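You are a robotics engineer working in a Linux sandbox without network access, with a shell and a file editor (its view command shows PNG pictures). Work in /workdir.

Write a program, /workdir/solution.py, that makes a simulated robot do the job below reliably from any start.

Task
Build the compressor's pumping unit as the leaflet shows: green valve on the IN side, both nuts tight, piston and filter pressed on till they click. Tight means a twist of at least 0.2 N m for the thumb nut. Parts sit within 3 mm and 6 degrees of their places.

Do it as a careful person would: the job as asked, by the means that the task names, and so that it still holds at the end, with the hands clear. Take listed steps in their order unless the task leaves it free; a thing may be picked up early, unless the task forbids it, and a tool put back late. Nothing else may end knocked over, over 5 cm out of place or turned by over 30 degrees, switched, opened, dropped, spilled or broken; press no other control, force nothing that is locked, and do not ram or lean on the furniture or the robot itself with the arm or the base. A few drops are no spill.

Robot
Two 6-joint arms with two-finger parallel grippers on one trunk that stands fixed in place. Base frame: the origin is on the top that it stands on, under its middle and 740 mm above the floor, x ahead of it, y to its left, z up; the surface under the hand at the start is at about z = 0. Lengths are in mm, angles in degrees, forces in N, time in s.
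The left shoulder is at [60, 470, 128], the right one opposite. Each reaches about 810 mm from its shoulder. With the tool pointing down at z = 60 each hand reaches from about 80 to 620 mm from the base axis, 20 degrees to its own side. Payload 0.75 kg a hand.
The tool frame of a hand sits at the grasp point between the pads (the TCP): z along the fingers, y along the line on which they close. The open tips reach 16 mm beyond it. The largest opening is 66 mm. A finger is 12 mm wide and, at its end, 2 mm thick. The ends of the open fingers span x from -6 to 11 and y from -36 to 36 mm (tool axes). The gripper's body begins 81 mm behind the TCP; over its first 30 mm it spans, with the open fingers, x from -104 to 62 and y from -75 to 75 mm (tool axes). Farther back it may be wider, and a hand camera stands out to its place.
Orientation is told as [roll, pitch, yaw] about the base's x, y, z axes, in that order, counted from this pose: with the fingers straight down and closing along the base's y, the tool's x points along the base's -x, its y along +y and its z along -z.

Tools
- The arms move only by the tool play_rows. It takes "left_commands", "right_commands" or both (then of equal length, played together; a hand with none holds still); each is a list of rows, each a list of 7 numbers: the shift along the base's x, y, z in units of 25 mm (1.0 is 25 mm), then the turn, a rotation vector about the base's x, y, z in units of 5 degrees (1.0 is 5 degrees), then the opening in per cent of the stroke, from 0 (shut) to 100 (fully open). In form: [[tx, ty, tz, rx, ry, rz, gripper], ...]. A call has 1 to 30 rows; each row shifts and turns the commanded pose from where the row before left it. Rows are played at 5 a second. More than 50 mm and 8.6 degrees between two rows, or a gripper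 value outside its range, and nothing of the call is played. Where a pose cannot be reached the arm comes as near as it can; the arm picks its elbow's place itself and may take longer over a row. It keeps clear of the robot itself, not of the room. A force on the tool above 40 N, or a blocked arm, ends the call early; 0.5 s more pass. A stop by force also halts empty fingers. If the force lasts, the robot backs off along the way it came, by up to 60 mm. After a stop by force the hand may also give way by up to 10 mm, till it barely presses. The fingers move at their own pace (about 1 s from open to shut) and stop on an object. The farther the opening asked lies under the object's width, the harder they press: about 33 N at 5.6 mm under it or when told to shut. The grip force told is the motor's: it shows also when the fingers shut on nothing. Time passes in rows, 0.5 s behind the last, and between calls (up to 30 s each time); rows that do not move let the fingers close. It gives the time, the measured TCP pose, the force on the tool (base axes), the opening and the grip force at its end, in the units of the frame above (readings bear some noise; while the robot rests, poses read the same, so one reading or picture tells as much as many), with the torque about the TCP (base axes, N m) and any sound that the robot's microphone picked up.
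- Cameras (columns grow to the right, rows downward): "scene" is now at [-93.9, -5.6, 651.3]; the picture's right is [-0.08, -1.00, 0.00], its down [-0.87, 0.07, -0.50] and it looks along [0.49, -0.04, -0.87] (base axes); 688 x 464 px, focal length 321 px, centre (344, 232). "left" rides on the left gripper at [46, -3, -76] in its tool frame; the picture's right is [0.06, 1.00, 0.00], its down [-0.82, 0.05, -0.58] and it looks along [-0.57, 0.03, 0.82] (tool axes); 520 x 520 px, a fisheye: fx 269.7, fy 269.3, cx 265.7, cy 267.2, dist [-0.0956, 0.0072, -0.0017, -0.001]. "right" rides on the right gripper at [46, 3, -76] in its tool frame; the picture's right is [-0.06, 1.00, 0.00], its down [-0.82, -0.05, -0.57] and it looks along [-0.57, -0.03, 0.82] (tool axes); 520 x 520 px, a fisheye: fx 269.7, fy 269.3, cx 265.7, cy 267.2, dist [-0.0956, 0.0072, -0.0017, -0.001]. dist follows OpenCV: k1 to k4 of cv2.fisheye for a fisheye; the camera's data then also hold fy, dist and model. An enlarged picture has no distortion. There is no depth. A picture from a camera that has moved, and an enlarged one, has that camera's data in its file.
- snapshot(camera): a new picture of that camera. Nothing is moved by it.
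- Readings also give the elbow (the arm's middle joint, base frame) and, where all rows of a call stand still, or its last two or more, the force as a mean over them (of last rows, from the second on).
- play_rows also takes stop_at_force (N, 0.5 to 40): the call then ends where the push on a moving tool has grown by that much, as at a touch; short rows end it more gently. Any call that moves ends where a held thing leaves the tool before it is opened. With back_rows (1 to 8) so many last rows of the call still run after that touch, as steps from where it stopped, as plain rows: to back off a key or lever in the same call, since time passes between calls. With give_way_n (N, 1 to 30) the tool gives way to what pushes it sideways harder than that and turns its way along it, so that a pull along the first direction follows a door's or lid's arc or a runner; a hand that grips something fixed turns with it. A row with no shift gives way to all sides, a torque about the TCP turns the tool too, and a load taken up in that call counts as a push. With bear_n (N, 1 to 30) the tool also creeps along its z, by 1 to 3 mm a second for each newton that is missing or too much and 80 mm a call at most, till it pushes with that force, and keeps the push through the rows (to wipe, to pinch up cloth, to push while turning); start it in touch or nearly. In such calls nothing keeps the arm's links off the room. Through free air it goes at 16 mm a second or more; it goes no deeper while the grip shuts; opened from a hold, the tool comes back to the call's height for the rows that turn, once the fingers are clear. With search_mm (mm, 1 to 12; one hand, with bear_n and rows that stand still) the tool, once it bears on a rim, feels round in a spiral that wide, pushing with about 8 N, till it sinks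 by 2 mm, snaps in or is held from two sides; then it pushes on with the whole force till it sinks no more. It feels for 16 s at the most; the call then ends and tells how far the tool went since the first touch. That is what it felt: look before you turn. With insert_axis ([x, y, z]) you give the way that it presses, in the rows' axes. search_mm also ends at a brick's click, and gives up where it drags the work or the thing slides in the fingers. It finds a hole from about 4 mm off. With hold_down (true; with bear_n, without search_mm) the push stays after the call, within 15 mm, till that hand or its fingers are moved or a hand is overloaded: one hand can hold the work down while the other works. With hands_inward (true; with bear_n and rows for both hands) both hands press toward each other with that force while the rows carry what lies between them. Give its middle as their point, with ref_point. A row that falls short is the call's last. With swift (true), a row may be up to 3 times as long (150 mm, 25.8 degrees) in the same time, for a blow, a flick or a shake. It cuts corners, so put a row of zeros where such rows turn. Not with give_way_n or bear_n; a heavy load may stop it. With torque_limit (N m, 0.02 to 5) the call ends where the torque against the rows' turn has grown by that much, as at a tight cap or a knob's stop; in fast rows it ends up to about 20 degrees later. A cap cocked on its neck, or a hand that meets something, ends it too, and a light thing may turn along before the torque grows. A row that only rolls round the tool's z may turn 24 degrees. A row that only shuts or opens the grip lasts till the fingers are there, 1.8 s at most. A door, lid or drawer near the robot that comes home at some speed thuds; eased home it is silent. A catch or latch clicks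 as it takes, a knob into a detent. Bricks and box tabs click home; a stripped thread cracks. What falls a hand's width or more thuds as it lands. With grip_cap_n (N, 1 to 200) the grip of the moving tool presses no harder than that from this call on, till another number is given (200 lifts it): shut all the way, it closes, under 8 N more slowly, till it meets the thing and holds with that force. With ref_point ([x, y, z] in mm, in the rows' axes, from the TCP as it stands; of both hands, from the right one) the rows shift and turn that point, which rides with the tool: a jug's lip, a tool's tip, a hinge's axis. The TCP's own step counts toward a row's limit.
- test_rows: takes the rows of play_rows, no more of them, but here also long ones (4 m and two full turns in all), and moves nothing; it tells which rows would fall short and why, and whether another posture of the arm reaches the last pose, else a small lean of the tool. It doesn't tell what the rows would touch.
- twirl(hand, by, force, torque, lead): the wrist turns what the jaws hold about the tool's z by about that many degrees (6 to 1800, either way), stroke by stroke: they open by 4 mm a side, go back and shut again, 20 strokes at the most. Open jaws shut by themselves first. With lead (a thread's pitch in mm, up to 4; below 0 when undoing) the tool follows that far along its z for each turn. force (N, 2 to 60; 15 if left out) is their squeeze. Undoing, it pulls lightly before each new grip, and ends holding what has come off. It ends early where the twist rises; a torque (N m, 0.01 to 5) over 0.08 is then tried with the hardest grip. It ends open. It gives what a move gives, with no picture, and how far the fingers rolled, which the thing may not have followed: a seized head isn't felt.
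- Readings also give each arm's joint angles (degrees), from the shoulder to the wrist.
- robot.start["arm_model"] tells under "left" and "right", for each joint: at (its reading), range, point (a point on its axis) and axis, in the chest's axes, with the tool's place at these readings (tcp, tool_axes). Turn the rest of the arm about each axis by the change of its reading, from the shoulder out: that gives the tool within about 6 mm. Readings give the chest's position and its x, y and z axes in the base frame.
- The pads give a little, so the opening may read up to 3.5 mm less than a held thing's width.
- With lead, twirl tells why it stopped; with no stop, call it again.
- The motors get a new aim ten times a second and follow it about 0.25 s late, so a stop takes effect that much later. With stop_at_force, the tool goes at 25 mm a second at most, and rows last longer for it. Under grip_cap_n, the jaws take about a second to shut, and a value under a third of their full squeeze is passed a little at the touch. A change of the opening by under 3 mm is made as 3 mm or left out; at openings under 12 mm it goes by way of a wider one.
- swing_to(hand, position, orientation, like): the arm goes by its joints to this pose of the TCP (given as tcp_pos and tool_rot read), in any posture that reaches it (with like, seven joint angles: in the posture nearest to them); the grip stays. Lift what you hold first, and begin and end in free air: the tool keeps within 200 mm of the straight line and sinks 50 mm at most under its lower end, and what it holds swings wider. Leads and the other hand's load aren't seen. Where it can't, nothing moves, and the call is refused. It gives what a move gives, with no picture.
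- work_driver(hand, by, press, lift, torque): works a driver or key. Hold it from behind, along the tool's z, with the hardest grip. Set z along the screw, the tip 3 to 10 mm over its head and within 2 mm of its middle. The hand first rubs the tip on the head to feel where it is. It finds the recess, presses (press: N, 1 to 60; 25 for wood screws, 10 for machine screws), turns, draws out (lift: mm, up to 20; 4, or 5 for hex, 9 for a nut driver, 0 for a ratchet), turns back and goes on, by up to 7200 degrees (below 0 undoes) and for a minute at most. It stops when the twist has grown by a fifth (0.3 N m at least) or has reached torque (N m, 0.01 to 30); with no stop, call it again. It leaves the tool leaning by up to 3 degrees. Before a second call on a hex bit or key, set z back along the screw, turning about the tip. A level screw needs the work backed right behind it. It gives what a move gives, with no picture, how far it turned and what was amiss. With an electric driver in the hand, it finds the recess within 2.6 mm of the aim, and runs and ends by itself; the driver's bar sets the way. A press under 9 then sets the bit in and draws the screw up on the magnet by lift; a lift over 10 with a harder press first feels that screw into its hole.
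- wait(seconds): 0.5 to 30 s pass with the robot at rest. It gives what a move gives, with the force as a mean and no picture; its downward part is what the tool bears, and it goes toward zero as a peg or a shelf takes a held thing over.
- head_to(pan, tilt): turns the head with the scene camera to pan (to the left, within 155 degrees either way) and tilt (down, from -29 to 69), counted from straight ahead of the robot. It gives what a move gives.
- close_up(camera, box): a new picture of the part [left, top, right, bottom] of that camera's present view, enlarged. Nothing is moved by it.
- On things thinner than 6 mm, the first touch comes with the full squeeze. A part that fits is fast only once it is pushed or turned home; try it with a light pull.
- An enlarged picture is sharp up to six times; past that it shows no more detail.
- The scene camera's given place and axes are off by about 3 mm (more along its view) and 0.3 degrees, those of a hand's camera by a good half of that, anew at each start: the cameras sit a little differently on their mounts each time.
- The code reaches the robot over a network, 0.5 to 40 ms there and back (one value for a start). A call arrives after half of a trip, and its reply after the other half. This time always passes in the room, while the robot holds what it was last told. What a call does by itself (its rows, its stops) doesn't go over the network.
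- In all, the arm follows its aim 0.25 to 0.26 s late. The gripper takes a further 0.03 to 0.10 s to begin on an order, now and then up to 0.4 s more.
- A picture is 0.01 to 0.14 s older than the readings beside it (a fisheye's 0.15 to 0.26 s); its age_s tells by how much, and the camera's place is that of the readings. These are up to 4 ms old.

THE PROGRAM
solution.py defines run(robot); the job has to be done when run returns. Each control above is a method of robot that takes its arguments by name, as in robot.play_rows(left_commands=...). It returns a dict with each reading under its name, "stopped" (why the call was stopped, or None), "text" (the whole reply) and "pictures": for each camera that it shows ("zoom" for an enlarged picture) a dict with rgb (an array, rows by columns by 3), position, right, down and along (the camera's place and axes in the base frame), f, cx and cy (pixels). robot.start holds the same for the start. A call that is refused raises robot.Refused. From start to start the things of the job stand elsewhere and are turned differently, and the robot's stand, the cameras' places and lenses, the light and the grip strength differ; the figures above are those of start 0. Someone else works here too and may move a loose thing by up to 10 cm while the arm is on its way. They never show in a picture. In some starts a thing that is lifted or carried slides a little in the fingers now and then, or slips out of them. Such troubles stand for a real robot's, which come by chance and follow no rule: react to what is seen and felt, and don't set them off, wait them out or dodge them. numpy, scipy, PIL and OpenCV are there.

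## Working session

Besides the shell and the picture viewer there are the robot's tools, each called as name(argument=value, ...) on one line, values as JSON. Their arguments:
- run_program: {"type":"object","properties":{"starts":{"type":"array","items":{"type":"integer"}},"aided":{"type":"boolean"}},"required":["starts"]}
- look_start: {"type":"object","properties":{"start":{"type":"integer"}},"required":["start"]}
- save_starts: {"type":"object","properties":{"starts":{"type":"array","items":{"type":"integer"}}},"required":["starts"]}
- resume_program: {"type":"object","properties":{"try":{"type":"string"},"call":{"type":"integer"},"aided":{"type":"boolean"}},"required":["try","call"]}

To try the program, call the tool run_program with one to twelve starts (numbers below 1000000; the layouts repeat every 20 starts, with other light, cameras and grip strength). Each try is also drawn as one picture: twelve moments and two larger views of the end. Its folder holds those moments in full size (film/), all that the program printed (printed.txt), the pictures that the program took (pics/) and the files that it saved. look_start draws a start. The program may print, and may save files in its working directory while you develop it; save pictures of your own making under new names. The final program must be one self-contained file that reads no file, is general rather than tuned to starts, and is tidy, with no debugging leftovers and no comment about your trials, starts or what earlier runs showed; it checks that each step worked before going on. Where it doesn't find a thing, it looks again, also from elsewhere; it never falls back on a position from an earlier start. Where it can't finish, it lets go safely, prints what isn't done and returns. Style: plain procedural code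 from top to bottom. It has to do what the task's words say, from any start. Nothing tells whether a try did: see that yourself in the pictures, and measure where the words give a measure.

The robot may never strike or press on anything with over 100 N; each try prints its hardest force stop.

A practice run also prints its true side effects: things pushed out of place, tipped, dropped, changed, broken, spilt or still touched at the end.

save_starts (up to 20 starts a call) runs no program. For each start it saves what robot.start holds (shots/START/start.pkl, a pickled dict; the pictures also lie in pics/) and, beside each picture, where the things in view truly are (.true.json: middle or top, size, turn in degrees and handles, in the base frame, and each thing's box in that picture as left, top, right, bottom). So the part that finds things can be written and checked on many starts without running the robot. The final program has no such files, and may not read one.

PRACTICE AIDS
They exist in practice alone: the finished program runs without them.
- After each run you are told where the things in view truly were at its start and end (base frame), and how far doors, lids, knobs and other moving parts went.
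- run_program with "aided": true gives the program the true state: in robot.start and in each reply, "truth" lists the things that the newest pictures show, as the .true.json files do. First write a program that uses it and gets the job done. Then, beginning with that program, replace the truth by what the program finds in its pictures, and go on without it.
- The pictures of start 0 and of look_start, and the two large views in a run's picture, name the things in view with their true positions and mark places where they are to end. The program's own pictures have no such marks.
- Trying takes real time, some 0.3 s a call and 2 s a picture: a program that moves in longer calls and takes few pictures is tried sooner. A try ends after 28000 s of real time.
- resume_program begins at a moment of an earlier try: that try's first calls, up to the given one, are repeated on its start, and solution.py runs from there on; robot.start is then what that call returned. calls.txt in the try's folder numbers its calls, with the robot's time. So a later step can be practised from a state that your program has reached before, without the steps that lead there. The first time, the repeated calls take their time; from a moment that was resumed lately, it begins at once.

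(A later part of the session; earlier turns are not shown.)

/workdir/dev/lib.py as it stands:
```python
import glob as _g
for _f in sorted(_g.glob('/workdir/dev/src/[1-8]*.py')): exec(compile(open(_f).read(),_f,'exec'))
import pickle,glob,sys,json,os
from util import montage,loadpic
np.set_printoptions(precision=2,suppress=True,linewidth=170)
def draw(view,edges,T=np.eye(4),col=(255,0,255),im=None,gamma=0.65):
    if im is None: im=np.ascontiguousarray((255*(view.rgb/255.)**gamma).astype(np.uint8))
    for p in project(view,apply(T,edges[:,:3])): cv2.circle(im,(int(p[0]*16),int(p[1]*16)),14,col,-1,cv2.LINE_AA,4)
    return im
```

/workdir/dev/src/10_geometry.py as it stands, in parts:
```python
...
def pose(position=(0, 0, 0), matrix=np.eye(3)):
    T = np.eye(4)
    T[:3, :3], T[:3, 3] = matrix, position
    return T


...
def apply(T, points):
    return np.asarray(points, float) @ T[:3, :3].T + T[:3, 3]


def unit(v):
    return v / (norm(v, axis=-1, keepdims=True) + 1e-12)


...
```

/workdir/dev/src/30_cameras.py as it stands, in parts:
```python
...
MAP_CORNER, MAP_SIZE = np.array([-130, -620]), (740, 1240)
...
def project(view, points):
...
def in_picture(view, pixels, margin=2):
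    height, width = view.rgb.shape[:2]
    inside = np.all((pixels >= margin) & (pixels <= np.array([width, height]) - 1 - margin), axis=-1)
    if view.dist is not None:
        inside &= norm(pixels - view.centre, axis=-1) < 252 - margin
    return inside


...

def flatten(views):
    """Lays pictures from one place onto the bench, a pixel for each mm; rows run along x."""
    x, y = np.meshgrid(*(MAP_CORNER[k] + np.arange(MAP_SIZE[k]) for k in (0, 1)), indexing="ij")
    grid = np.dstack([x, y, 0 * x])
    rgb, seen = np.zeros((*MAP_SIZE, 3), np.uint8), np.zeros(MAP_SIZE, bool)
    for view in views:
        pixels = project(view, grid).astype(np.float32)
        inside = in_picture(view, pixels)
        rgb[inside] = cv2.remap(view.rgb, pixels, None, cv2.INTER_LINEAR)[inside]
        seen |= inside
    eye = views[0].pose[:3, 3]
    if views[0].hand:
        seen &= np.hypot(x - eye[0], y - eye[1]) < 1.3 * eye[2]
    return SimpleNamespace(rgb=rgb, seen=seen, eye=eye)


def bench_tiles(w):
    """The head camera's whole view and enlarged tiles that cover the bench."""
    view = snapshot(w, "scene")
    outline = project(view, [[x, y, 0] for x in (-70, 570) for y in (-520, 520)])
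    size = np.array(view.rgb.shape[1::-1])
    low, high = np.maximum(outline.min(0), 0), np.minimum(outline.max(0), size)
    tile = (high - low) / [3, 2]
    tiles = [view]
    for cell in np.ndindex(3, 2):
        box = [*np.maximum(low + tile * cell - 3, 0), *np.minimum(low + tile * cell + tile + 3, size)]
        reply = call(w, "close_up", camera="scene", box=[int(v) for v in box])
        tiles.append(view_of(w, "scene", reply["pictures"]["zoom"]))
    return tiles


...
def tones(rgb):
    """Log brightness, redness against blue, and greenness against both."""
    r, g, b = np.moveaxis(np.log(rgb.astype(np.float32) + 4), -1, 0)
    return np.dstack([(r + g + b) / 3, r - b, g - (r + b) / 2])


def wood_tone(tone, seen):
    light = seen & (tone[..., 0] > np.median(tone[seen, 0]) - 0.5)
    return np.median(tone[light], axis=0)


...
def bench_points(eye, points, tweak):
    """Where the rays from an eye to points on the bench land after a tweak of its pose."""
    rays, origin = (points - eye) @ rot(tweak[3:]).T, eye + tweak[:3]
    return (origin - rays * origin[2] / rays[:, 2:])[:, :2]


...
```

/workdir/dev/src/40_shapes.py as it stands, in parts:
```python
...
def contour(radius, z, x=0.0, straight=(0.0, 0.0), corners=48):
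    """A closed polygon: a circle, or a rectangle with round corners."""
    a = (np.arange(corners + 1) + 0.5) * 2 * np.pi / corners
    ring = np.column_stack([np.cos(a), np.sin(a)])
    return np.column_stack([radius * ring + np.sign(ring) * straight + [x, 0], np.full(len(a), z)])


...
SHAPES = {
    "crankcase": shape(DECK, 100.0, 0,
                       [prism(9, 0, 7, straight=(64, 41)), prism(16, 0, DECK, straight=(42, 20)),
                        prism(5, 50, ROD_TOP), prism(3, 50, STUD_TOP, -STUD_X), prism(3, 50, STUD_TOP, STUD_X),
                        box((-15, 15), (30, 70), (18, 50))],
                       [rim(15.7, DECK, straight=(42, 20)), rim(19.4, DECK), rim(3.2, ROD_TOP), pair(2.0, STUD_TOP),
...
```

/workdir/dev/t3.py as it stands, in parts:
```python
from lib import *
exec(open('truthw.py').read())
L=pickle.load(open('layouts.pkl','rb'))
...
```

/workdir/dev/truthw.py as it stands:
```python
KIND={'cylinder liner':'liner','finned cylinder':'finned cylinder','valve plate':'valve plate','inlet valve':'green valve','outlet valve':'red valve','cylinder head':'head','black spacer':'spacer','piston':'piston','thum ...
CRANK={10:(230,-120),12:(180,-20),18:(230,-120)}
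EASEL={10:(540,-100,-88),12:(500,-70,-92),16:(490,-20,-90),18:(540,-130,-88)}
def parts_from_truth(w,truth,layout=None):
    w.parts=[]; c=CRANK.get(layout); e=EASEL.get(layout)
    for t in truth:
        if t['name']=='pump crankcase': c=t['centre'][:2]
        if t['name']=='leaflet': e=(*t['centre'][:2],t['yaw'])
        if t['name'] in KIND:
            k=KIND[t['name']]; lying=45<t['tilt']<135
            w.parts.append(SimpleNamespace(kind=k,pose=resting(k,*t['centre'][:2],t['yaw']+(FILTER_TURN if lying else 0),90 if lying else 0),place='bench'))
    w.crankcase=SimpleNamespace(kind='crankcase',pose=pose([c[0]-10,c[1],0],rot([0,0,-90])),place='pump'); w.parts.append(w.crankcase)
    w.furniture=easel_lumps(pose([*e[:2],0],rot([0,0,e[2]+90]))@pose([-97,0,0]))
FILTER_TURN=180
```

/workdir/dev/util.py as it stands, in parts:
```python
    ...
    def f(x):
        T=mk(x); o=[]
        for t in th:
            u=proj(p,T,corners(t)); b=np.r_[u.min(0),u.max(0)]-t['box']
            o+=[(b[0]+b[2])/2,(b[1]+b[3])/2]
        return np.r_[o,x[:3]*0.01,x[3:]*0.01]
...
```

run_program(starts=[30,31,32,33,34,35,36,37,38,39], aided=true)

```text
start 30: the program ran to its end; ended at 77 s after 41 calls; force stops 0; side effects: none; picture: runs/032_start30/film.png
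truly, at the start (base frame, mm): cylinder liner middle [256.0, 205.0, 25.0], turned -145.0 degrees; finned cylinder middle [319.0, 16.0, 23.0], turned -163.0 degrees; valve plate middle [172.0, 132.0, 5.0], turned -1.0 degrees; inlet valve middle [394.0, -170.0, 10.0], turned -18.0 degrees; outlet valve middle [301.0, -344.0, 10.0], turned -114.0 degrees; cylinder head middle [428.0, -409.0, 18.0], turned -176.0 degrees; black spacer middle [205.0, -461.0, 4.0], turned 4.0 degrees; black spacer middle [408.0, -12.0, 4.0], turned -22.0 degrees; piston middle [44.0, 187.0, 14.0], turned 105.0 degrees; thumb nut middle [173.0, -391.0, 7.0], turned -83.0 degrees; thumb nut middle [304.0, -404.0, 7.0], turned 107.0 degrees; intake filter middle [112.0, -70.0, 15.0], turned -50.0 degrees; regulator bonnet middle [305.0, 520.0, 32.0], turned -90.0 degrees; pressure gauge middle [190.0, 523.0, 43.0], turned -90.0 degrees; pump crankcase middle [230.0, -120.0, 81.0], turned -90.0 degrees; valve plunger middle [280.0, 650.0, 25.0], turned -90.0 degrees
truly, at the end (base frame, mm): cylinder liner middle [256.0, 205.0, 25.0], turned -145.0 degrees; finned cylinder middle [319.0, 16.0, 23.0], turned -163.0 degrees; valve plate middle [172.0, 132.0, 5.0], turned -1.0 degrees; inlet valve middle [394.0, -170.0, 10.0], turned -18.0 degrees; outlet valve middle [301.0, -344.0, 10.0], turned -114.0 degrees; cylinder head middle [428.0, -409.0, 18.0], turned -176.0 degrees; black spacer middle [205.0, -461.0, 4.0], turned 4.0 degrees; black spacer middle [408.0, -12.0, 4.0], turned -22.0 degrees; piston middle [44.0, 187.0, 14.0], turned 105.0 degrees; thumb nut middle [173.0, -391.0, 7.0], turned -83.0 degrees; thumb nut middle [304.0, -404.0, 7.0], turned 107.0 degrees; intake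 filter middle [112.0, -70.0, 15.0], turned -50.0 degrees; pressure gauge middle [190.0, 523.0, 43.0], turned -90.0 degrees; regulator bonnet middle [305.0, 520.0, 32.0], turned -90.0 degrees; blue coupler middle [190.0, 627.0, 34.0], turned -90.0 degrees; wooden stand middle [190.0, 575.0, 11.0], turned -90.0 degrees
{'left': 6, 'right': 6} {'left': array([-0.3, -1.2, -0.3]), 'right': array([ 1.1, -0.1, -1.9])} [-0.7  1.8 -1.6 -0.1 -0.2  0.2] 77.0

start 31: the program ran to its end; ended at 80 s after 41 calls; force stops 0; side effects: none; picture: runs/032_start31/film.png
truly, at the start (base frame, mm): cylinder liner middle [142.0, 114.0, 25.0], turned -6.0 degrees; finned cylinder middle [464.0, 52.0, 23.0], turned 95.0 degrees; valve plate middle [425.0, 331.0, 5.0], turned 81.0 degrees; inlet valve middle [337.0, -331.0, 10.0], turned -173.0 degrees; outlet valve middle [354.0, 197.0, 10.0], turned 37.0 degrees; cylinder head middle [146.0, -101.0, 18.0], turned -177.0 degrees; black spacer middle [458.0, 154.0, 4.0], turned 8.0 degrees; black spacer middle [362.0, -142.0, 4.0], turned -73.0 degrees; piston middle [309.0, 320.0, 14.0], turned 167.0 degrees; thumb nut middle [247.0, -207.0, 7.0], turned 170.0 degrees; thumb nut middle [388.0, -244.0, 7.0], turned -6.0 degrees; intake filter middle [268.0, -93.0, 15.0], turned 163.0 degrees; pump crankcase middle [330.0, 30.0, 81.0], turned -90.0 degrees; leaflet middle [666.0, 52.0, 133.0], turned -89.0 degrees
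truly, at the end (base frame, mm): cylinder liner middle [142.0, 114.0, 25.0], turned -6.0 degrees; finned cylinder middle [464.0, 52.0, 23.0], turned 95.0 degrees; valve plate middle [425.0, 331.0, 5.0], turned 81.0 degrees; inlet valve middle [337.0, -331.0, 10.0], turned -173.0 degrees; outlet valve middle [354.0, 197.0, 10.0], turned 37.0 degrees; cylinder head middle [146.0, -101.0, 18.0], turned -177.0 degrees; black spacer middle [458.0, 154.0, 4.0], turned 8.0 degrees; black spacer middle [362.0, -142.0, 4.0], turned -73.0 degrees; piston middle [309.0, 320.0, 14.0], turned 167.0 degrees; thumb nut middle [247.0, -207.0, 7.0], turned 170.0 degrees; thumb nut middle [388.0, -244.0, 7.0], turned -6.0 degrees; intake filter middle [268.0, -93.0, 15.0], turned 163.0 degrees; pressure gauge middle [290.0, 673.0, 43.0], turned -90.0 degrees; regulator bonnet middle [405.0, 670.0, 32.0], turned -90.0 degrees; wooden stand middle [290.0, 725.0, 11.0], turned -90.0 degrees; blue coupler middle [290.0, 777.0, 34.0], turned -90.0 degrees
{'left': 6, 'right': 6} {'left': array([-1.3,  1.4, -1.3]), 'right': array([-1.5, -1.1,  0.3])} [ 3.2 -2.4  1.   0.4 -0.1 -0.3] 80.5

start 32: the program ran to its end; ended at 79 s after 41 calls; force stops 0; side effects: none; picture: runs/032_start32/film.png
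truly, at the start (base frame, mm): cylinder liner middle [340.0, 179.0, 25.0], turned 129.0 degrees; finned cylinder middle [34.0, 152.0, 23.0], turned 146.0 degrees; valve plate middle [306.0, 14.0, 5.0], turned -53.0 degrees; inlet valve middle [72.0, -225.0, 10.0], turned 147.0 degrees; outlet valve middle [236.0, -330.0, 10.0], turned 52.0 degrees; cylinder head middle [193.0, -175.0, 18.0], turned 81.0 degrees; black spacer middle [312.0, -329.0, 4.0], turned -62.0 degrees; black spacer middle [127.0, -271.0, 4.0], turned 87.0 degrees; piston middle [177.0, 224.0, 14.0], turned 130.0 degrees; thumb nut middle [72.0, -37.0, 7.0], turned -20.0 degrees; thumb nut middle [42.0, -104.0, 7.0], turned 43.0 degrees; intake filter middle [315.0, -168.0, 15.0], turned 7.0 degrees; pump crankcase middle [180.0, -20.0, 81.0], turned -90.0 degrees; leaflet middle [510.0, -76.0, 133.0], turned -93.0 degrees
truly, at the end (base frame, mm): cylinder liner middle [340.0, 179.0, 25.0], turned 129.0 degrees; finned cylinder middle [34.0, 152.0, 23.0], turned 146.0 degrees; valve plate middle [306.0, 14.0, 5.0], turned -53.0 degrees; inlet valve middle [72.0, -225.0, 10.0], turned 147.0 degrees; outlet valve middle [236.0, -330.0, 10.0], turned 52.0 degrees; cylinder head middle [193.0, -175.0, 18.0], turned 81.0 degrees; black spacer middle [312.0, -329.0, 4.0], turned -62.0 degrees; black spacer middle [127.0, -271.0, 4.0], turned 87.0 degrees; piston middle [177.0, 224.0, 14.0], turned 130.0 degrees; thumb nut middle [72.0, -37.0, 7.0], turned -20.0 degrees; thumb nut middle [42.0, -104.0, 7.0], turned 43.0 degrees; intake filter middle [315.0, -168.0, 15.0], turned 7.0 degrees; regulator bonnet middle [255.0, 620.0, 32.0], turned -90.0 degrees; pressure gauge middle [140.0,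 623.0, 43.0], turned -90.0 degrees; wooden stand middle [140.0, 675.0, 11.0], turned -90.0 degrees; blue coupler middle [140.0, 727.0, 34.0], turned -90.0 degrees
{'left': 6, 'right': 6} {'left': array([-0.1, -0.3, -0.7]), 'right': array([ 0.3,  1.2, -3. ])} [-1.4  1.1  1.5 -0.2 -0.   0.1] 79.1

start 33: the program ran to its end; ended at 79 s after 41 calls; force stops 0; side effects: none; picture: runs/032_start33/film.png
truly, at the start (base frame, mm): cylinder liner middle [411.0, 257.0, 25.0], turned 23.0 degrees; finned cylinder middle [332.0, 213.0, 23.0], turned 87.0 degrees; valve plate middle [218.0, 304.0, 5.0], turned -126.0 degrees; inlet valve middle [231.0, -209.0, 10.0], turned 56.0 degrees; outlet valve middle [392.0, 3.0, 10.0], turned 92.0 degrees; cylinder head middle [184.0, -97.0, 18.0], turned -174.0 degrees; black spacer middle [174.0, -25.0, 4.0], turned -75.0 degrees; black spacer middle [220.0, -342.0, 4.0], turned 28.0 degrees; piston middle [338.0, -119.0, 14.0], turned -57.0 degrees; thumb nut middle [381.0, -287.0, 7.0], turned 25.0 degrees; thumb nut middle [84.0, -187.0, 7.0], turned 168.0 degrees; intake filter middle [315.0, -183.0, 15.0], turned 29.0 degrees; pump crankcase middle [280.0, 30.0, 81.0], turned -90.0 degrees; leaflet middle [604.0, 18.0, 133.0], turned -89.0 degrees
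truly, at the end (base frame, mm): cylinder liner middle [411.0, 257.0, 25.0], turned 23.0 degrees; finned cylinder middle [332.0, 213.0, 23.0], turned 87.0 degrees; valve plate middle [218.0, 304.0, 5.0], turned -126.0 degrees; inlet valve middle [231.0, -209.0, 10.0], turned 56.0 degrees; outlet valve middle [392.0, 3.0, 10.0], turned 92.0 degrees; cylinder head middle [184.0, -97.0, 18.0], turned -174.0 degrees; black spacer middle [174.0, -25.0, 4.0], turned -75.0 degrees; black spacer middle [220.0, -342.0, 4.0], turned 28.0 degrees; piston middle [338.0, -119.0, 14.0], turned -57.0 degrees; thumb nut middle [381.0, -287.0, 7.0], turned 25.0 degrees; thumb nut middle [84.0, -187.0, 7.0], turned 168.0 degrees; intake filter middle [315.0, -183.0, 15.0], turned 29.0 degrees; pressure gauge middle [240.0, 673.0, 43.0], turned -90.0 degrees; regulator bonnet middle [355.0, 670.0, 32.0], turned -90.0 degrees; wooden stand middle [240.0, 725.0, 11.0], turned -90.0 degrees
{'left': 6, 'right': 6} {'left': array([ 1.2, -0. ,  1.5]), 'right': array([0.6, 0. , 1.8])} [ 3.   0.1  0.4  0.2 -0.  -0.3] 79.2

start 34: the program ran to its end; ended at 81 s after 41 calls; force stops 0; side effects: none; picture: runs/032_start34/film.png
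truly, at the start (base frame, mm): cylinder liner middle [472.0, 249.0, 25.0], turned 35.0 degrees; finned cylinder middle [356.0, 258.0, 23.0], turned -150.0 degrees; valve plate middle [456.0, 130.0, 5.0], turned -79.0 degrees; inlet valve middle [480.0, 38.0, 10.0], turned -82.0 degrees; outlet valve middle [293.0, -168.0, 10.0], turned -102.0 degrees; cylinder head middle [399.0, -288.0, 18.0], turned 164.0 degrees; black spacer middle [133.0, -261.0, 4.0], turned -141.0 degrees; black spacer middle [210.0, -160.0, 4.0], turned 36.0 degrees; piston middle [255.0, 155.0, 14.0], turned 67.0 degrees; thumb nut middle [488.0, -33.0, 7.0], turned 127.0 degrees; thumb nut middle [295.0, -249.0, 7.0], turned -123.0 degrees; intake filter middle [460.0, -108.0, 15.0], turned 101.0 degrees; pump crankcase middle [330.0, 30.0, 81.0], turned -90.0 degrees; leaflet middle [648.0, -26.0, 133.0], turned -86.0 degrees
truly, at the end (base frame, mm): cylinder liner middle [472.0, 249.0, 25.0], turned 35.0 degrees; finned cylinder middle [356.0, 258.0, 23.0], turned -150.0 degrees; valve plate middle [456.0, 130.0, 5.0], turned -79.0 degrees; inlet valve middle [480.0, 38.0, 10.0], turned -82.0 degrees; outlet valve middle [293.0, -168.0, 10.0], turned -102.0 degrees; cylinder head middle [399.0, -288.0, 18.0], turned 164.0 degrees; black spacer middle [133.0, -261.0, 4.0], turned -141.0 degrees; black spacer middle [210.0, -160.0, 4.0], turned 36.0 degrees; piston middle [255.0, 155.0, 14.0], turned 67.0 degrees; thumb nut middle [488.0, -33.0, 7.0], turned 127.0 degrees; thumb nut middle [295.0, -249.0, 7.0], turned -123.0 degrees; intake filter middle [460.0, -108.0, 15.0], turned 101.0 degrees; pressure gauge middle [290.0, 673.0, 43.0], turned -90.0 degrees; regulator bonnet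 middle [405.0, 670.0, 32.0], turned -90.0 degrees; wooden stand middle [290.0, 725.0, 11.0], turned -90.0 degrees; blue coupler middle [290.0, 777.0, 34.0], turned -90.0 degrees
{'left': 6, 'right': 6} {'left': array([ 0.3,  0.1, -2.9]), 'right': array([-1. , -1.3, -0.3])} [-2.7 -0.3  0.5  0.3  0.   0. ] 81.0

start 35: the program ran to its end; ended at 80 s after 41 calls; force stops 0; side effects: none; picture: runs/032_start35/film.png
truly, at the start (base frame, mm): cylinder liner middle [274.0, 287.0, 25.0], turned 38.0 degrees; finned cylinder middle [317.0, 185.0, 23.0], turned 43.0 degrees; valve plate middle [66.0, 139.0, 5.0], turned -50.0 degrees; inlet valve middle [233.0, -250.0, 10.0], turned 170.0 degrees; outlet valve middle [116.0, -248.0, 10.0], turned 106.0 degrees; cylinder head middle [351.0, -14.0, 18.0], turned 113.0 degrees; black spacer middle [109.0, -85.0, 4.0], turned -85.0 degrees; black spacer middle [330.0, -155.0, 4.0], turned -50.0 degrees; piston middle [215.0, 176.0, 14.0], turned -110.0 degrees; thumb nut middle [114.0, 37.0, 7.0], turned 53.0 degrees; thumb nut middle [324.0, -290.0, 7.0], turned 162.0 degrees; intake filter middle [250.0, -185.0, 15.0], turned -100.0 degrees; leaflet middle [550.0, -52.0, 133.0], turned -81.0 degrees; pump crankcase middle [230.0, 30.0, 81.0], turned -90.0 degrees
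truly, at the end (base frame, mm): cylinder liner middle [274.0, 287.0, 25.0], turned 38.0 degrees; finned cylinder middle [317.0, 185.0, 23.0], turned 43.0 degrees; valve plate middle [66.0, 139.0, 5.0], turned -50.0 degrees; inlet valve middle [233.0, -250.0, 10.0], turned 170.0 degrees; outlet valve middle [116.0, -248.0, 10.0], turned 106.0 degrees; cylinder head middle [351.0, -14.0, 18.0], turned 113.0 degrees; black spacer middle [109.0, -85.0, 4.0], turned -85.0 degrees; black spacer middle [330.0, -155.0, 4.0], turned -50.0 degrees; piston middle [215.0, 176.0, 14.0], turned -110.0 degrees; thumb nut middle [114.0, 37.0, 7.0], turned 53.0 degrees; thumb nut middle [324.0, -290.0, 7.0], turned 162.0 degrees; intake filter middle [250.0, -185.0, 15.0], turned -100.0 degrees; pressure gauge middle [190.0, 673.0, 43.0], turned -90.0 degrees; regulator bonnet middle [305.0, 670.0, 32.0], turned -90.0 degrees; wooden stand middle [190.0, 725.0, 11.0], turned -90.0 degrees; valve plunger middle [280.0, 800.0, 25.0], turned -90.0 degrees
{'left': 6, 'right': 6} {'left': array([1.1, 1.5, 1. ]), 'right': array([-0.6, -1. ,  0.1])} [-0.7 -0.2 -0.3  0.  -0.1  0.1] 80.1

start 36: the program ran to its end; ended at 75 s after 41 calls; force stops 0; side effects: none; picture: runs/032_start36/film.png
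truly, at the start (base frame, mm): cylinder liner middle [323.0, 9.0, 25.0], turned 162.0 degrees; finned cylinder middle [251.0, 224.0, 23.0], turned -154.0 degrees; valve plate middle [47.0, 313.0, 5.0], turned -65.0 degrees; inlet valve middle [295.0, -266.0, 10.0], turned 86.0 degrees; outlet valve middle [245.0, -187.0, 10.0], turned 111.0 degrees; cylinder head middle [178.0, -221.0, 18.0], turned 87.0 degrees; black spacer middle [71.0, -181.0, 4.0], turned -67.0 degrees; black spacer middle [267.0, -19.0, 4.0], turned 127.0 degrees; piston middle [157.0, 229.0, 14.0], turned 172.0 degrees; thumb nut middle [151.0, -374.0, 7.0], turned 149.0 degrees; thumb nut middle [-48.0, -273.0, 7.0], turned -54.0 degrees; intake filter middle [2.0, -138.0, 15.0], turned -78.0 degrees; regulator bonnet middle [255.0, 620.0, 32.0], turned -90.0 degrees; pressure gauge middle [140.0, 623.0, 43.0], turned -90.0 degrees; valve plunger middle [230.0, 750.0, 25.0], turned -90.0 degrees; wooden stand middle [140.0, 675.0, 11.0], turned -90.0 degrees
truly, at the end (base frame, mm): cylinder liner middle [323.0, 9.0, 25.0], turned 162.0 degrees; finned cylinder middle [251.0, 224.0, 23.0], turned -154.0 degrees; valve plate middle [47.0, 313.0, 5.0], turned -65.0 degrees; inlet valve middle [295.0, -266.0, 10.0], turned 86.0 degrees; outlet valve middle [245.0, -187.0, 10.0], turned 111.0 degrees; cylinder head middle [178.0, -221.0, 18.0], turned 87.0 degrees; black spacer middle [71.0, -181.0, 4.0], turned -67.0 degrees; black spacer middle [267.0, -19.0, 4.0], turned 127.0 degrees; piston middle [157.0, 229.0, 14.0], turned 172.0 degrees; thumb nut middle [151.0, -374.0, 7.0], turned 149.0 degrees; thumb nut middle [-48.0, -273.0, 7.0], turned -54.0 degrees; intake filter middle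 [2.0, -138.0, 15.0], turned -78.0 degrees; regulator bonnet middle [255.0, 620.0, 32.0], turned -90.0 degrees; pressure gauge middle [140.0, 623.0, 43.0], turned -90.0 degrees; wooden stand middle [140.0, 675.0, 11.0], turned -90.0 degrees; blue coupler middle [140.0, 727.0, 34.0], turned -90.0 degrees
{'left': 6, 'right': 6} {'left': array([0.5, 0.9, 1.7]), 'right': array([ 0.8, -2.1,  4.1])} [ 0.9 -2.5 -1.5 -0.1 -0.1  0.3] 75.3

start 37: the program ran to its end; ended at 82 s after 41 calls; force stops 0; side effects: none; picture: runs/032_start37/film.png
truly, at the start (base frame, mm): cylinder liner middle [117.0, 104.0, 25.0], turned 48.0 degrees; finned cylinder middle [266.0, 470.0, 23.0], turned 118.0 degrees; valve plate middle [258.0, 303.0, 5.0], turned -86.0 degrees; inlet valve middle [460.0, 16.0, 10.0], turned -37.0 degrees; outlet valve middle [395.0, 187.0, 10.0], turned -126.0 degrees; cylinder head middle [147.0, -122.0, 18.0], turned 23.0 degrees; black spacer middle [387.0, 29.0, 4.0], turned 58.0 degrees; black spacer middle [427.0, -89.0, 4.0], turned 132.0 degrees; piston middle [362.0, 471.0, 14.0], turned 20.0 degrees; thumb nut middle [138.0, -259.0, 7.0], turned -49.0 degrees; thumb nut middle [157.0, 10.0, 7.0], turned 5.0 degrees; intake filter middle [361.0, -65.0, 15.0], turned -20.0 degrees; pump crankcase middle [280.0, 80.0, 81.0], turned -90.0 degrees; leaflet middle [601.0, 153.0, 133.0], turned -88.0 degrees
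truly, at the end (base frame, mm): cylinder liner middle [117.0, 104.0, 25.0], turned 48.0 degrees; finned cylinder middle [266.0, 470.0, 23.0], turned 118.0 degrees; valve plate middle [258.0, 303.0, 5.0], turned -86.0 degrees; inlet valve middle [460.0, 16.0, 10.0], turned -37.0 degrees; outlet valve middle [395.0, 187.0, 10.0], turned -126.0 degrees; cylinder head middle [147.0, -122.0, 18.0], turned 23.0 degrees; black spacer middle [387.0, 29.0, 4.0], turned 58.0 degrees; black spacer middle [427.0, -89.0, 4.0], turned 132.0 degrees; piston middle [362.0, 471.0, 14.0], turned 20.0 degrees; thumb nut middle [138.0, -259.0, 7.0], turned -49.0 degrees; thumb nut middle [157.0, 10.0, 7.0], turned 5.0 degrees; intake filter middle [361.0, -65.0, 15.0], turned -20.0 degrees; pressure gauge middle [240.0, 723.0, 43.0], turned -90.0 degrees; regulator bonnet middle [355.0, 720.0, 32.0], turned -90.0 degrees; wooden stand middle [240.0, 775.0, 11.0], turned -90.0 degrees; blue coupler middle [240.0, 827.0, 34.0], turned -90.0 degrees
{'left': 6, 'right': 6} {'left': array([ 2.4, -0.3, -0.1]), 'right': array([-1.1, -0.3,  1.7])} [-0.8 -0.5  1.9  0.1 -0.3  0.1] 81.6

start 38: the program ran to its end; ended at 75 s after 41 calls; force stops 0; side effects: none; picture: runs/032_start38/film.png
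truly, at the start (base frame, mm): cylinder liner middle [84.0, 37.0, 25.0], turned -87.0 degrees; finned cylinder middle [93.0, 185.0, 23.0], turned 96.0 degrees; valve plate middle [231.0, 248.0, 5.0], turned 70.0 degrees; inlet valve middle [254.0, 0.0, 10.0], turned -16.0 degrees; outlet valve middle [339.0, -258.0, 10.0], turned 56.0 degrees; cylinder head middle [236.0, -521.0, 18.0], turned -145.0 degrees; black spacer middle [391.0, -375.0, 4.0], turned -178.0 degrees; black spacer middle [259.0, -430.0, 4.0], turned 147.0 degrees; piston middle [338.0, 2.0, 14.0], turned 85.0 degrees; thumb nut middle [313.0, -301.0, 7.0], turned 90.0 degrees; thumb nut middle [351.0, -167.0, 7.0], turned -18.0 degrees; intake filter middle [175.0, -390.0, 15.0], turned -47.0 degrees; regulator bonnet middle [305.0, 520.0, 32.0], turned -90.0 degrees; pressure gauge middle [190.0, 523.0, 43.0], turned -90.0 degrees; valve plunger middle [280.0, 650.0, 25.0], turned -90.0 degrees; blue coupler middle [190.0, 627.0, 34.0], turned -90.0 degrees
truly, at the end (base frame, mm): cylinder liner middle [84.0, 37.0, 25.0], turned -87.0 degrees; finned cylinder middle [93.0, 185.0, 23.0], turned 96.0 degrees; valve plate middle [231.0, 248.0, 5.0], turned 70.0 degrees; inlet valve middle [254.0, 0.0, 10.0], turned -16.0 degrees; outlet valve middle [339.0, -258.0, 10.0], turned 56.0 degrees; cylinder head middle [236.0, -521.0, 18.0], turned -145.0 degrees; black spacer middle [391.0, -375.0, 4.0], turned -178.0 degrees; black spacer middle [259.0, -430.0, 4.0], turned 147.0 degrees; piston middle [338.0, 2.0, 14.0], turned 85.0 degrees; thumb nut middle [313.0, -301.0, 7.0], turned 90.0 degrees; thumb nut middle [351.0, -167.0, 7.0], turned -18.0 degrees; intake filter middle [175.0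, -390.0, 15.0], turned -47.0 degrees; pressure gauge middle [190.0, 523.0, 43.0], turned -90.0 degrees; regulator bonnet middle [305.0, 520.0, 32.0], turned -90.0 degrees; blue coupler middle [190.0, 627.0, 34.0], turned -90.0 degrees; wooden stand middle [190.0, 575.0, 11.0], turned -90.0 degrees
{'left': 6, 'right': 6} {'left': array([-0.3,  2.1, -4.2]), 'right': array([ 1.1, -0.8, -1.2])} [-0.4 -1.4 -6.  -0.  -0.   0.1] 75.1

start 39: the program ran to its end; ended at 80 s after 41 calls; force stops 0; side effects: none; picture: runs/032_start39/film.png
truly, at the start (base frame, mm): cylinder liner middle [288.0, 286.0, 25.0], turned -62.0 degrees; finned cylinder middle [-16.0, 222.0, 23.0], turned -126.0 degrees; valve plate middle [288.0, 166.0, 5.0], turned -61.0 degrees; inlet valve middle [291.0, 67.0, 10.0], turned 35.0 degrees; outlet valve middle [333.0, -274.0, 10.0], turned -98.0 degrees; cylinder head middle [-6.0, -273.0, 18.0], turned 128.0 degrees; black spacer middle [304.0, -88.0, 4.0], turned -131.0 degrees; black spacer middle [438.0, -157.0, 4.0], turned 95.0 degrees; piston middle [119.0, 233.0, 14.0], turned 62.0 degrees; thumb nut middle [269.0, -311.0, 7.0], turned -152.0 degrees; thumb nut middle [84.0, -90.0, 7.0], turned -168.0 degrees; intake filter middle [396.0, -241.0, 15.0], turned 69.0 degrees; leaflet middle [487.0, 116.0, 133.0], turned -84.0 degrees; pump crankcase middle [180.0, -20.0, 81.0], turned -90.0 degrees
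truly, at the end (base frame, mm): cylinder liner middle [288.0, 286.0, 25.0], turned -62.0 degrees; finned cylinder middle [-16.0, 222.0, 23.0], turned -126.0 degrees; valve plate middle [288.0, 166.0, 5.0], turned -61.0 degrees; inlet valve middle [291.0, 67.0, 10.0], turned 35.0 degrees; outlet valve middle [333.0, -274.0, 10.0], turned -98.0 degrees; cylinder head middle [-6.0, -273.0, 18.0], turned 128.0 degrees; black spacer middle [304.0, -88.0, 4.0], turned -131.0 degrees; black spacer middle [438.0, -157.0, 4.0], turned 95.0 degrees; piston middle [119.0, 233.0, 14.0], turned 62.0 degrees; thumb nut middle [269.0, -311.0, 7.0], turned -152.0 degrees; thumb nut middle [84.0, -90.0, 7.0], turned -168.0 degrees; intake filter middle [396.0, -241.0, 15.0], turned 69.0 degrees; regulator bonnet middle [255.0, 620.0, 32.0], turned -90.0 degrees; pressure gauge middle [140.0, 623.0, 43.0], turned -90.0 degrees; wooden stand middle [140.0, 675.0, 11.0], turned -90.0 degrees
{'left': 6, 'right': 6} {'left': array([-1.6,  1.1,  1.1]), 'right': array([ 0.2, -1.8, -1.9])} [ 1.1 -2.3 -2.6 -0.1 -0.2  0.1] 79.8
```

```bash
cd /workdir/dev; cat > t5.py <<'E'
from lib import *
def load(s): return pickle.load(open(glob.glob('/workdir/runs/03[12]_start%d/data.pkl'%(20+s))[0],'rb'))
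if __name__=='__main__':
    ims=[]
    for s in map(int,sys.argv[1:]):
        d=load(s); f=flatten(d['tiles']); ims.append(f.rgb[::-1,::-1])
    cv2.imwrite('/tmp/m.png',np.vstack(ims)[...,::-1])
E
python3 t5.py 10 12
```

```text
(no output)
```

View /tmp/m.png

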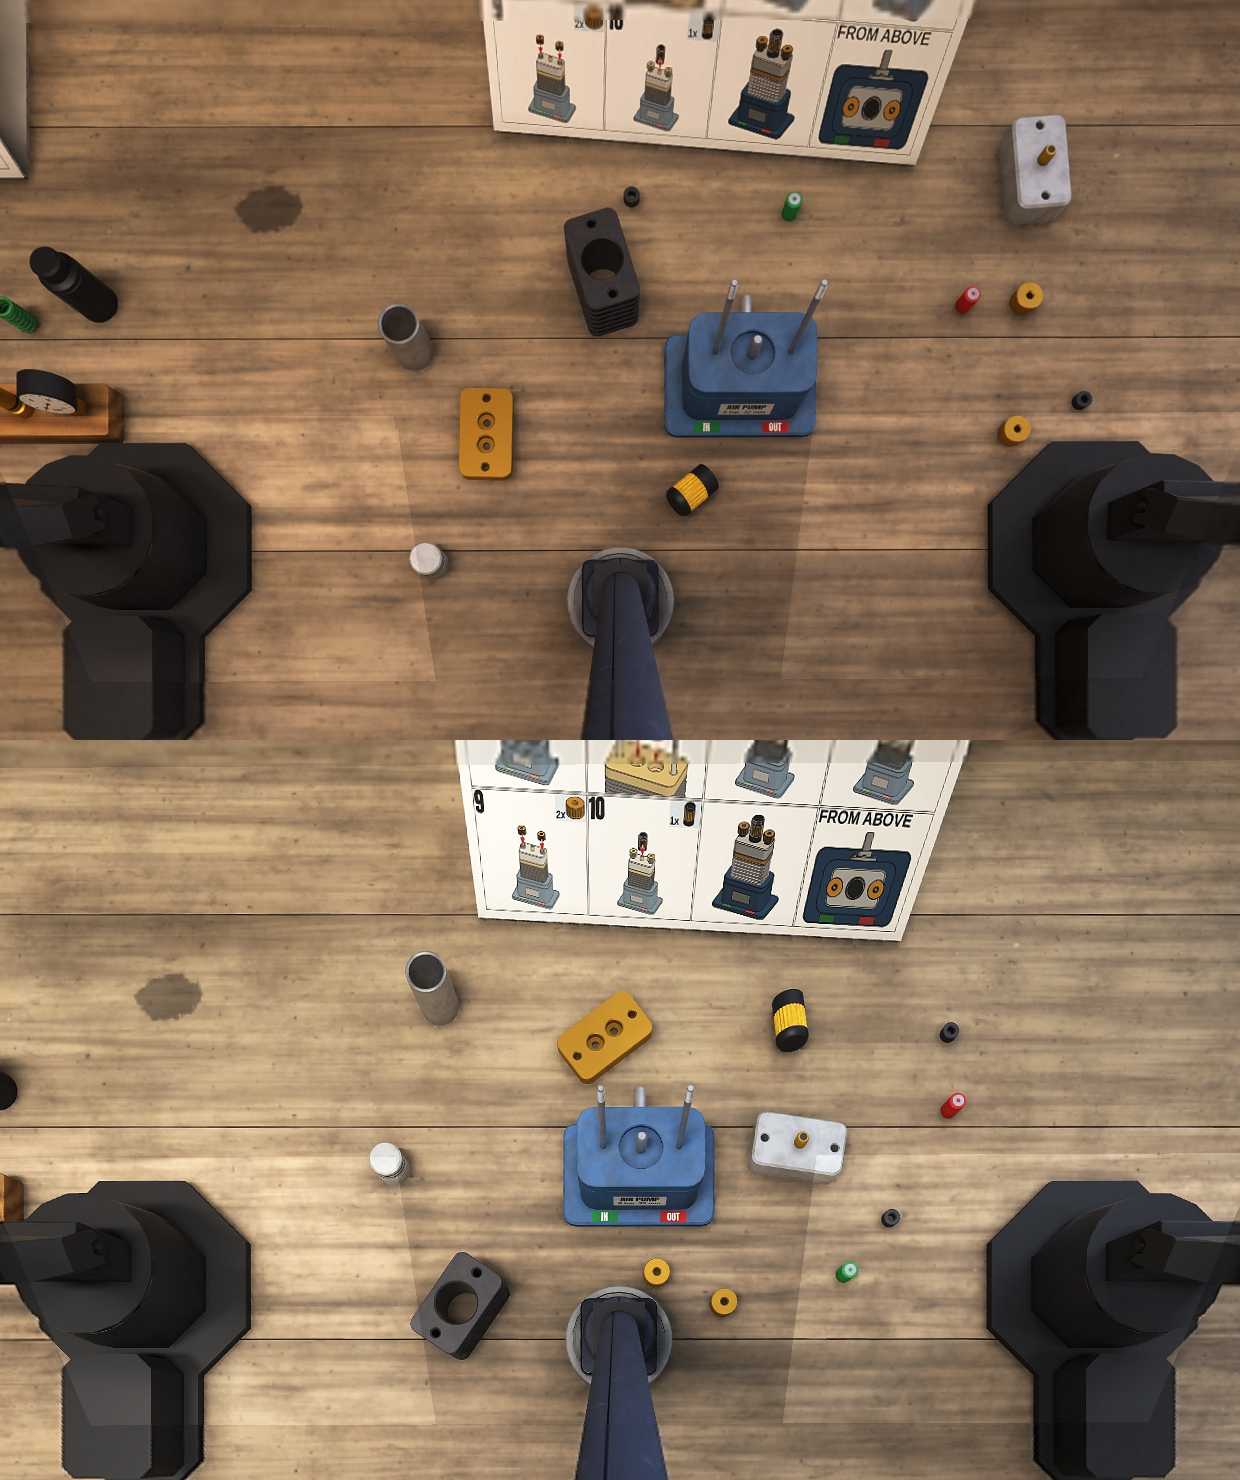

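```bash
cd /workdir/dev
python3 - <<'E'
p='truthw.py'; s=open(p).read()
s=s.replace("CRANK={10:(230,-120),12:(180,-20),18:(230,-120)}","CRANK={10:(230,-120),12:(180,-20),16:(180,-20),18:(230,-120)}").replace("12:(500,-70,-92)","12:(510,-76,-93)")
open(p,'w').write(s)
E
cat > t6.py <<'E'
from t5 import *
exec(open('truthw.py').read())
L=pickle.load(open('layouts.pkl','rb'))
def sample(views,P):
    out=[]
    for v in views:
        px=project(v,P); ok=in_picture(v,px)
        if ok.all(): out.append(np.median(tones(v.rgb[None,px[:,1].round().astype(int),px[:,0].round().astype(int)])[0],0))
    return out[0] if out else np.full(3,np.nan)
rows=[]
for s in range(20):
    d=load(s); w=d['w']; parts_from_truth(w,L[s],s); v=d['tiles'][:1]; f=flatten(v); r={'wood':wood_tone(tones(f.rgb),f.seen)}
    for p in w.parts:
        F=SHAPES[p.kind]; eye=v[0].pose[:3,3]; to=unit((eye-p.pose[:3,3])*[1,1,0])
        if p.kind in('piston','nut','spacer'): r[p.kind]=sample(v,apply(p.pose,contour(F.width*.36,F.height)))
        if p.kind in('head','valve plate','finned cylinder'): r[p.kind]=sample(v,apply(p.pose,contour(1,F.height,straight=(25,20))))
        if p.kind in('liner','green valve','red valve'): r[p.kind]=sample(v,p.pose[:3,3]+to*F.width/2+np.outer(np.linspace(.2,.8,9),[0,0,F.height]))
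        if p.kind=='crankcase': r['blue']=sample(v,apply(p.pose,contour(1,66,straight=(45,25))))
        if p.kind=='filter': r['filter']=sample(v,apply(p.pose,[[0,0,z] for z in range(18,30)])+[0,0,14])
    t=tones(f.rgb); r['base']=np.median(t[100:200,1095:1115].reshape(-1,3),0)
    top=t[400:,:][f.seen[400:]]; r['white']=np.median(top[top[:,0]>np.percentile(top[:,0],96)],0)
    rows.append(r)
K=['wood','white','base','piston','head','liner','nut','valve plate','filter','green valve','red valve','blue','finned cylinder','spacer']
for ref in (None,'wood','white'):
  print('ref',ref)
  for k in K:
    a=np.array([r[k]-(r[ref] if ref else 0) for r in rows]); q=np.nanpercentile(a,[0,10,50,90,100],axis=0)
    print('%-16s'%k,*q.T)
E
python3 t6.py
```

```text
ref None
wood             [4.38 4.54 4.84 4.9  4.97] [0.17 0.3  0.39 0.45 0.52] [-0.    0.02  0.03  0.06  0.08]
white            [4.87 5.22 5.4  5.52 5.53] [-0.08  0.    0.09  0.16  0.25] [-0.02  0.    0.02  0.04  0.06]
base             [2.98 3.17 3.41 3.52 3.53] [-0.19 -0.07  0.05  0.12  0.17] [-0.03 -0.02  0.    0.03  0.05]
piston           [4.37 4.99 5.3  5.37 5.42] [-0.16 -0.05  0.03  0.1   0.17] [-0.03 -0.01  0.    0.03  0.04]
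head             [4.98 5.04 5.24 5.38 5.42] [-0.22 -0.07 -0.01  0.03  0.05] [-0.03 -0.02  0.    0.03  0.03]
liner            [3.86 4.07 4.35 4.49 4.56] [0.   0.12 0.25 0.34 0.39] [-0.02 -0.01  0.01  0.03  0.07]
nut              [4.36 4.58 4.82 5.14 5.16] [0.69 0.89 1.04 1.16 1.27] [0.16 0.19 0.26 0.31 0.33]
valve plate      [3.95 4.29 4.63 4.74 4.98] [0.95 1.23 1.42 1.54 1.55] [0.23 0.3  0.37 0.42 0.45]
filter           [4.55 4.62 4.85 5.   5.01] [1.2  1.33 1.47 1.72 1.79] [0.31 0.45 0.54 0.58 0.67]
green valve      [3.07 3.22 3.47 4.11 4.68] [-0.8  -0.22  0.11  0.4   0.49] [0.11 0.36 0.84 0.98 1.09]
red valve        [2.75 3.07 3.36 3.61 4.04] [1.2  1.64 1.89 2.35 2.71] [-0.95 -0.78 -0.59 -0.34 -0.16]
blue             [4.08 4.47 4.74 4.83 4.89] [-0.89 -0.74 -0.62 -0.53 -0.5 ] [-0.03 -0.03  0.    0.03  0.05]
finned cylinder  [3.42 3.75 4.03 4.37 4.45] [-0.23 -0.08  0.06  0.19  0.21] [-0.07 -0.04 -0.02  0.03  0.06]
spacer           [3.31 3.74 4.08 4.48 4.88] [-0.06  0.07  0.24  0.38  0.65] [-0.04 -0.02  0.01  0.03  0.04]
ref wood
wood             [0. 0. 0. 0. 0.] [0. 0. 0. 0. 0.] [0. 0. 0. 0. 0.]
white            [0.37 0.49 0.59 0.68 0.76] [-0.36 -0.34 -0.3  -0.26 -0.19] [-0.03 -0.03 -0.02 -0.01 -0.  ]
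base             [-1.58 -1.46 -1.43 -1.36 -1.11] [-0.39 -0.37 -0.34 -0.32 -0.31] [-0.04 -0.04 -0.04 -0.03 -0.02]
piston           [-0.01  0.36  0.45  0.49  0.62] [-0.41 -0.4  -0.35 -0.33 -0.28] [-0.04 -0.04 -0.03 -0.02 -0.02]
head             [0.22 0.4  0.49 0.55 0.6 ] [-0.51 -0.44 -0.4  -0.36 -0.34] [-0.05 -0.04 -0.03 -0.02 -0.02]
liner            [-0.67 -0.63 -0.47 -0.37  0.04] [-0.42 -0.18 -0.13 -0.11 -0.05] [-0.04 -0.03 -0.02 -0.01 -0.01]
nut              [-0.44 -0.09  0.    0.22  0.27] [0.44 0.51 0.64 0.76 0.87] [0.1  0.18 0.22 0.25 0.28]
valve plate      [-0.53 -0.44 -0.21 -0.03  0.03] [0.72 0.86 1.02 1.1  1.1 ] [0.19 0.29 0.33 0.36 0.38]
filter           [-0.19 -0.03  0.02  0.12  0.42] [0.76 0.97 1.11 1.3  1.39] [0.3  0.41 0.49 0.56 0.61]
green valve      [-1.8  -1.47 -1.24 -0.77 -0.21] [-0.98 -0.57 -0.29 -0.01  0.02] [0.05 0.31 0.8  0.95 1.07]
red valve        [-2.   -1.68 -1.42 -1.19 -0.81] [0.72 1.28 1.5  1.84 2.36] [-0.98 -0.81 -0.63 -0.4  -0.22]
blue             [-0.3  -0.15 -0.1  -0.07 -0.05] [-1.06 -1.05 -1.02 -0.98 -0.96] [-0.05 -0.04 -0.03 -0.02 -0.02]
finned cylinder  [-1.12 -0.97 -0.72 -0.51 -0.42] [-0.41 -0.39 -0.35 -0.26 -0.14] [-0.07 -0.06 -0.05 -0.02 -0.01]
spacer           [-1.23 -0.99 -0.69 -0.43  0.03] [-0.3  -0.25 -0.16 -0.04  0.13] [-0.05 -0.05 -0.03 -0.01 -0.01]
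ref white
wood             [-0.76 -0.68 -0.59 -0.49 -0.37] [0.19 0.26 0.3  0.34 0.36] [0.   0.01 0.02 0.03 0.03]
white            [0. 0. 0. 0. 0.] [0. 0. 0. 0. 0.] [0. 0. 0. 0. 0.]
base             [-2.29 -2.1  -2.01 -1.93 -1.6 ] [-0.2  -0.09 -0.05 -0.    0.02] [-0.04 -0.03 -0.02 -0.   -0.  ]
piston           [-0.51 -0.28 -0.16 -0.03  0.01] [-0.11 -0.09 -0.06 -0.03 -0.03] [-0.03 -0.02 -0.01 -0.   -0.  ]
head             [-0.4  -0.26 -0.13  0.03  0.12] [-0.23 -0.17 -0.1  -0.07 -0.05] [-0.04 -0.03 -0.01 -0.   -0.  ]
liner            [-1.44 -1.19 -1.05 -0.97 -0.46] [-0.22  0.1   0.15  0.21  0.31] [-0.02 -0.02 -0.    0.01  0.02]
nut              [-1.08 -0.71 -0.59 -0.33 -0.22] [0.74 0.79 0.94 1.06 1.18] [0.11 0.2  0.24 0.27 0.3 ]
valve plate      [-1.14 -0.91 -0.81 -0.67 -0.5 ] [0.98 1.17 1.32 1.41 1.43] [0.21 0.31 0.34 0.37 0.4 ]
filter           [-0.82 -0.69 -0.58 -0.4  -0.07] [0.96 1.28 1.38 1.6  1.65] [0.3  0.43 0.51 0.58 0.63]
green valve      [-2.47 -2.04 -1.88 -1.4  -0.69] [-0.72 -0.3   0.04  0.3   0.34] [0.07 0.32 0.82 0.97 1.09]
red valve        [-2.61 -2.27 -2.04 -1.7  -1.44] [1.06 1.57 1.81 2.14 2.65] [-0.97 -0.79 -0.6  -0.37 -0.21]
blue             [-0.92 -0.8  -0.7  -0.61 -0.46] [-0.8  -0.76 -0.72 -0.68 -0.64] [-0.04 -0.03 -0.01 -0.01 -0.  ]
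finned cylinder  [-1.63 -1.51 -1.34 -1.07 -0.98] [-0.15 -0.09 -0.06  0.03  0.11] [-0.05 -0.05 -0.04  0.    0.02]
spacer           [-1.99 -1.66 -1.27 -0.93 -0.59] [-0.05  0.02  0.14  0.26  0.43] [-0.04 -0.03 -0.01  0.01  0.01]
```

```bash
cd /workdir/dev; python3 - <<'E'
p='src/30_cameras.py'; s=open(p).read()
old=s[s.index("def flatten"):s.index("def bench_tiles")]
new='''def flatten(views):
    """Lays pictures from one place onto the bench, all as bright as the first; a pixel is a mm, rows run along x."""
    x, y = np.meshgrid(*(MAP_CORNER[k] + np.arange(MAP_SIZE[k]) for k in (0, 1)), indexing="ij")
    grid = np.dstack([x, y, 0 * x])
    rgb, seen = np.zeros((*MAP_SIZE, 3), np.float32), np.zeros(MAP_SIZE, bool)
    for view in views:
        pixels = project(view, grid).astype(np.float32)
        inside, image = in_picture(view, pixels), cv2.remap(view.rgb, pixels, None, cv2.INTER_LINEAR)
        gain = np.median((rgb[inside & seen] + 1) / (image[inside & seen] + 1.0), axis=0) if seen.any() else 1
        rgb[inside] = gain * image[inside]
        seen |= inside
    eye = views[0].pose[:3, 3]
    if views[0].hand:
        seen &= np.hypot(x - eye[0], y - eye[1]) < 1.3 * eye[2]
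    return SimpleNamespace(rgb=rgb, seen=seen, eye=eye)


'''
s=s.replace(old,new); s=s.replace("outline = project(view, [[x, y, 0] for x in (-70, 570) for y in (-520, 520)])","outline = project(view, [[x, y, 0] for x in (-90, 570) for y in (-540, 540)])")
open(p,'w').write(s)
E
cat > t7.py <<'E'
from t5 import *
exec(open('truthw.py').read())
L=pickle.load(open('layouts.pkl','rb'))
rows=[]
for s in range(20):
    d=load(s); w=d['w']; parts_from_truth(w,L[s],s); f=flatten(d['tiles']); r=[]
    im=np.pad(f.rgb,((60,60),(60,60),(0,0))).clip(0,255).astype(np.uint8)
    for k in ('liner','piston','spacer','green valve'):
        p=[p for p in w.parts if p.kind==k][0]; c=apply(p.pose,[0,0,SHAPES[k].height/2]); b=bench_points(f.eye,c[None],np.zeros(6))[0]-MAP_CORNER+60; i,j=b.astype(int)
        h=45 if k=='liner' else 30 if k=='piston' else 22
        r.append(cv2.resize(im[i-h:i+h,j-h:j+h][::-1,::-1],(120,120),interpolation=cv2.INTER_CUBIC))
    rows.append(np.vstack(r))
cv2.imwrite('/tmp/m.png',np.vstack([np.hstack(rows[:10]),np.hstack(rows[10:])])[...,::-1])
E
python3 t7.py
```

```text
(no output)
```

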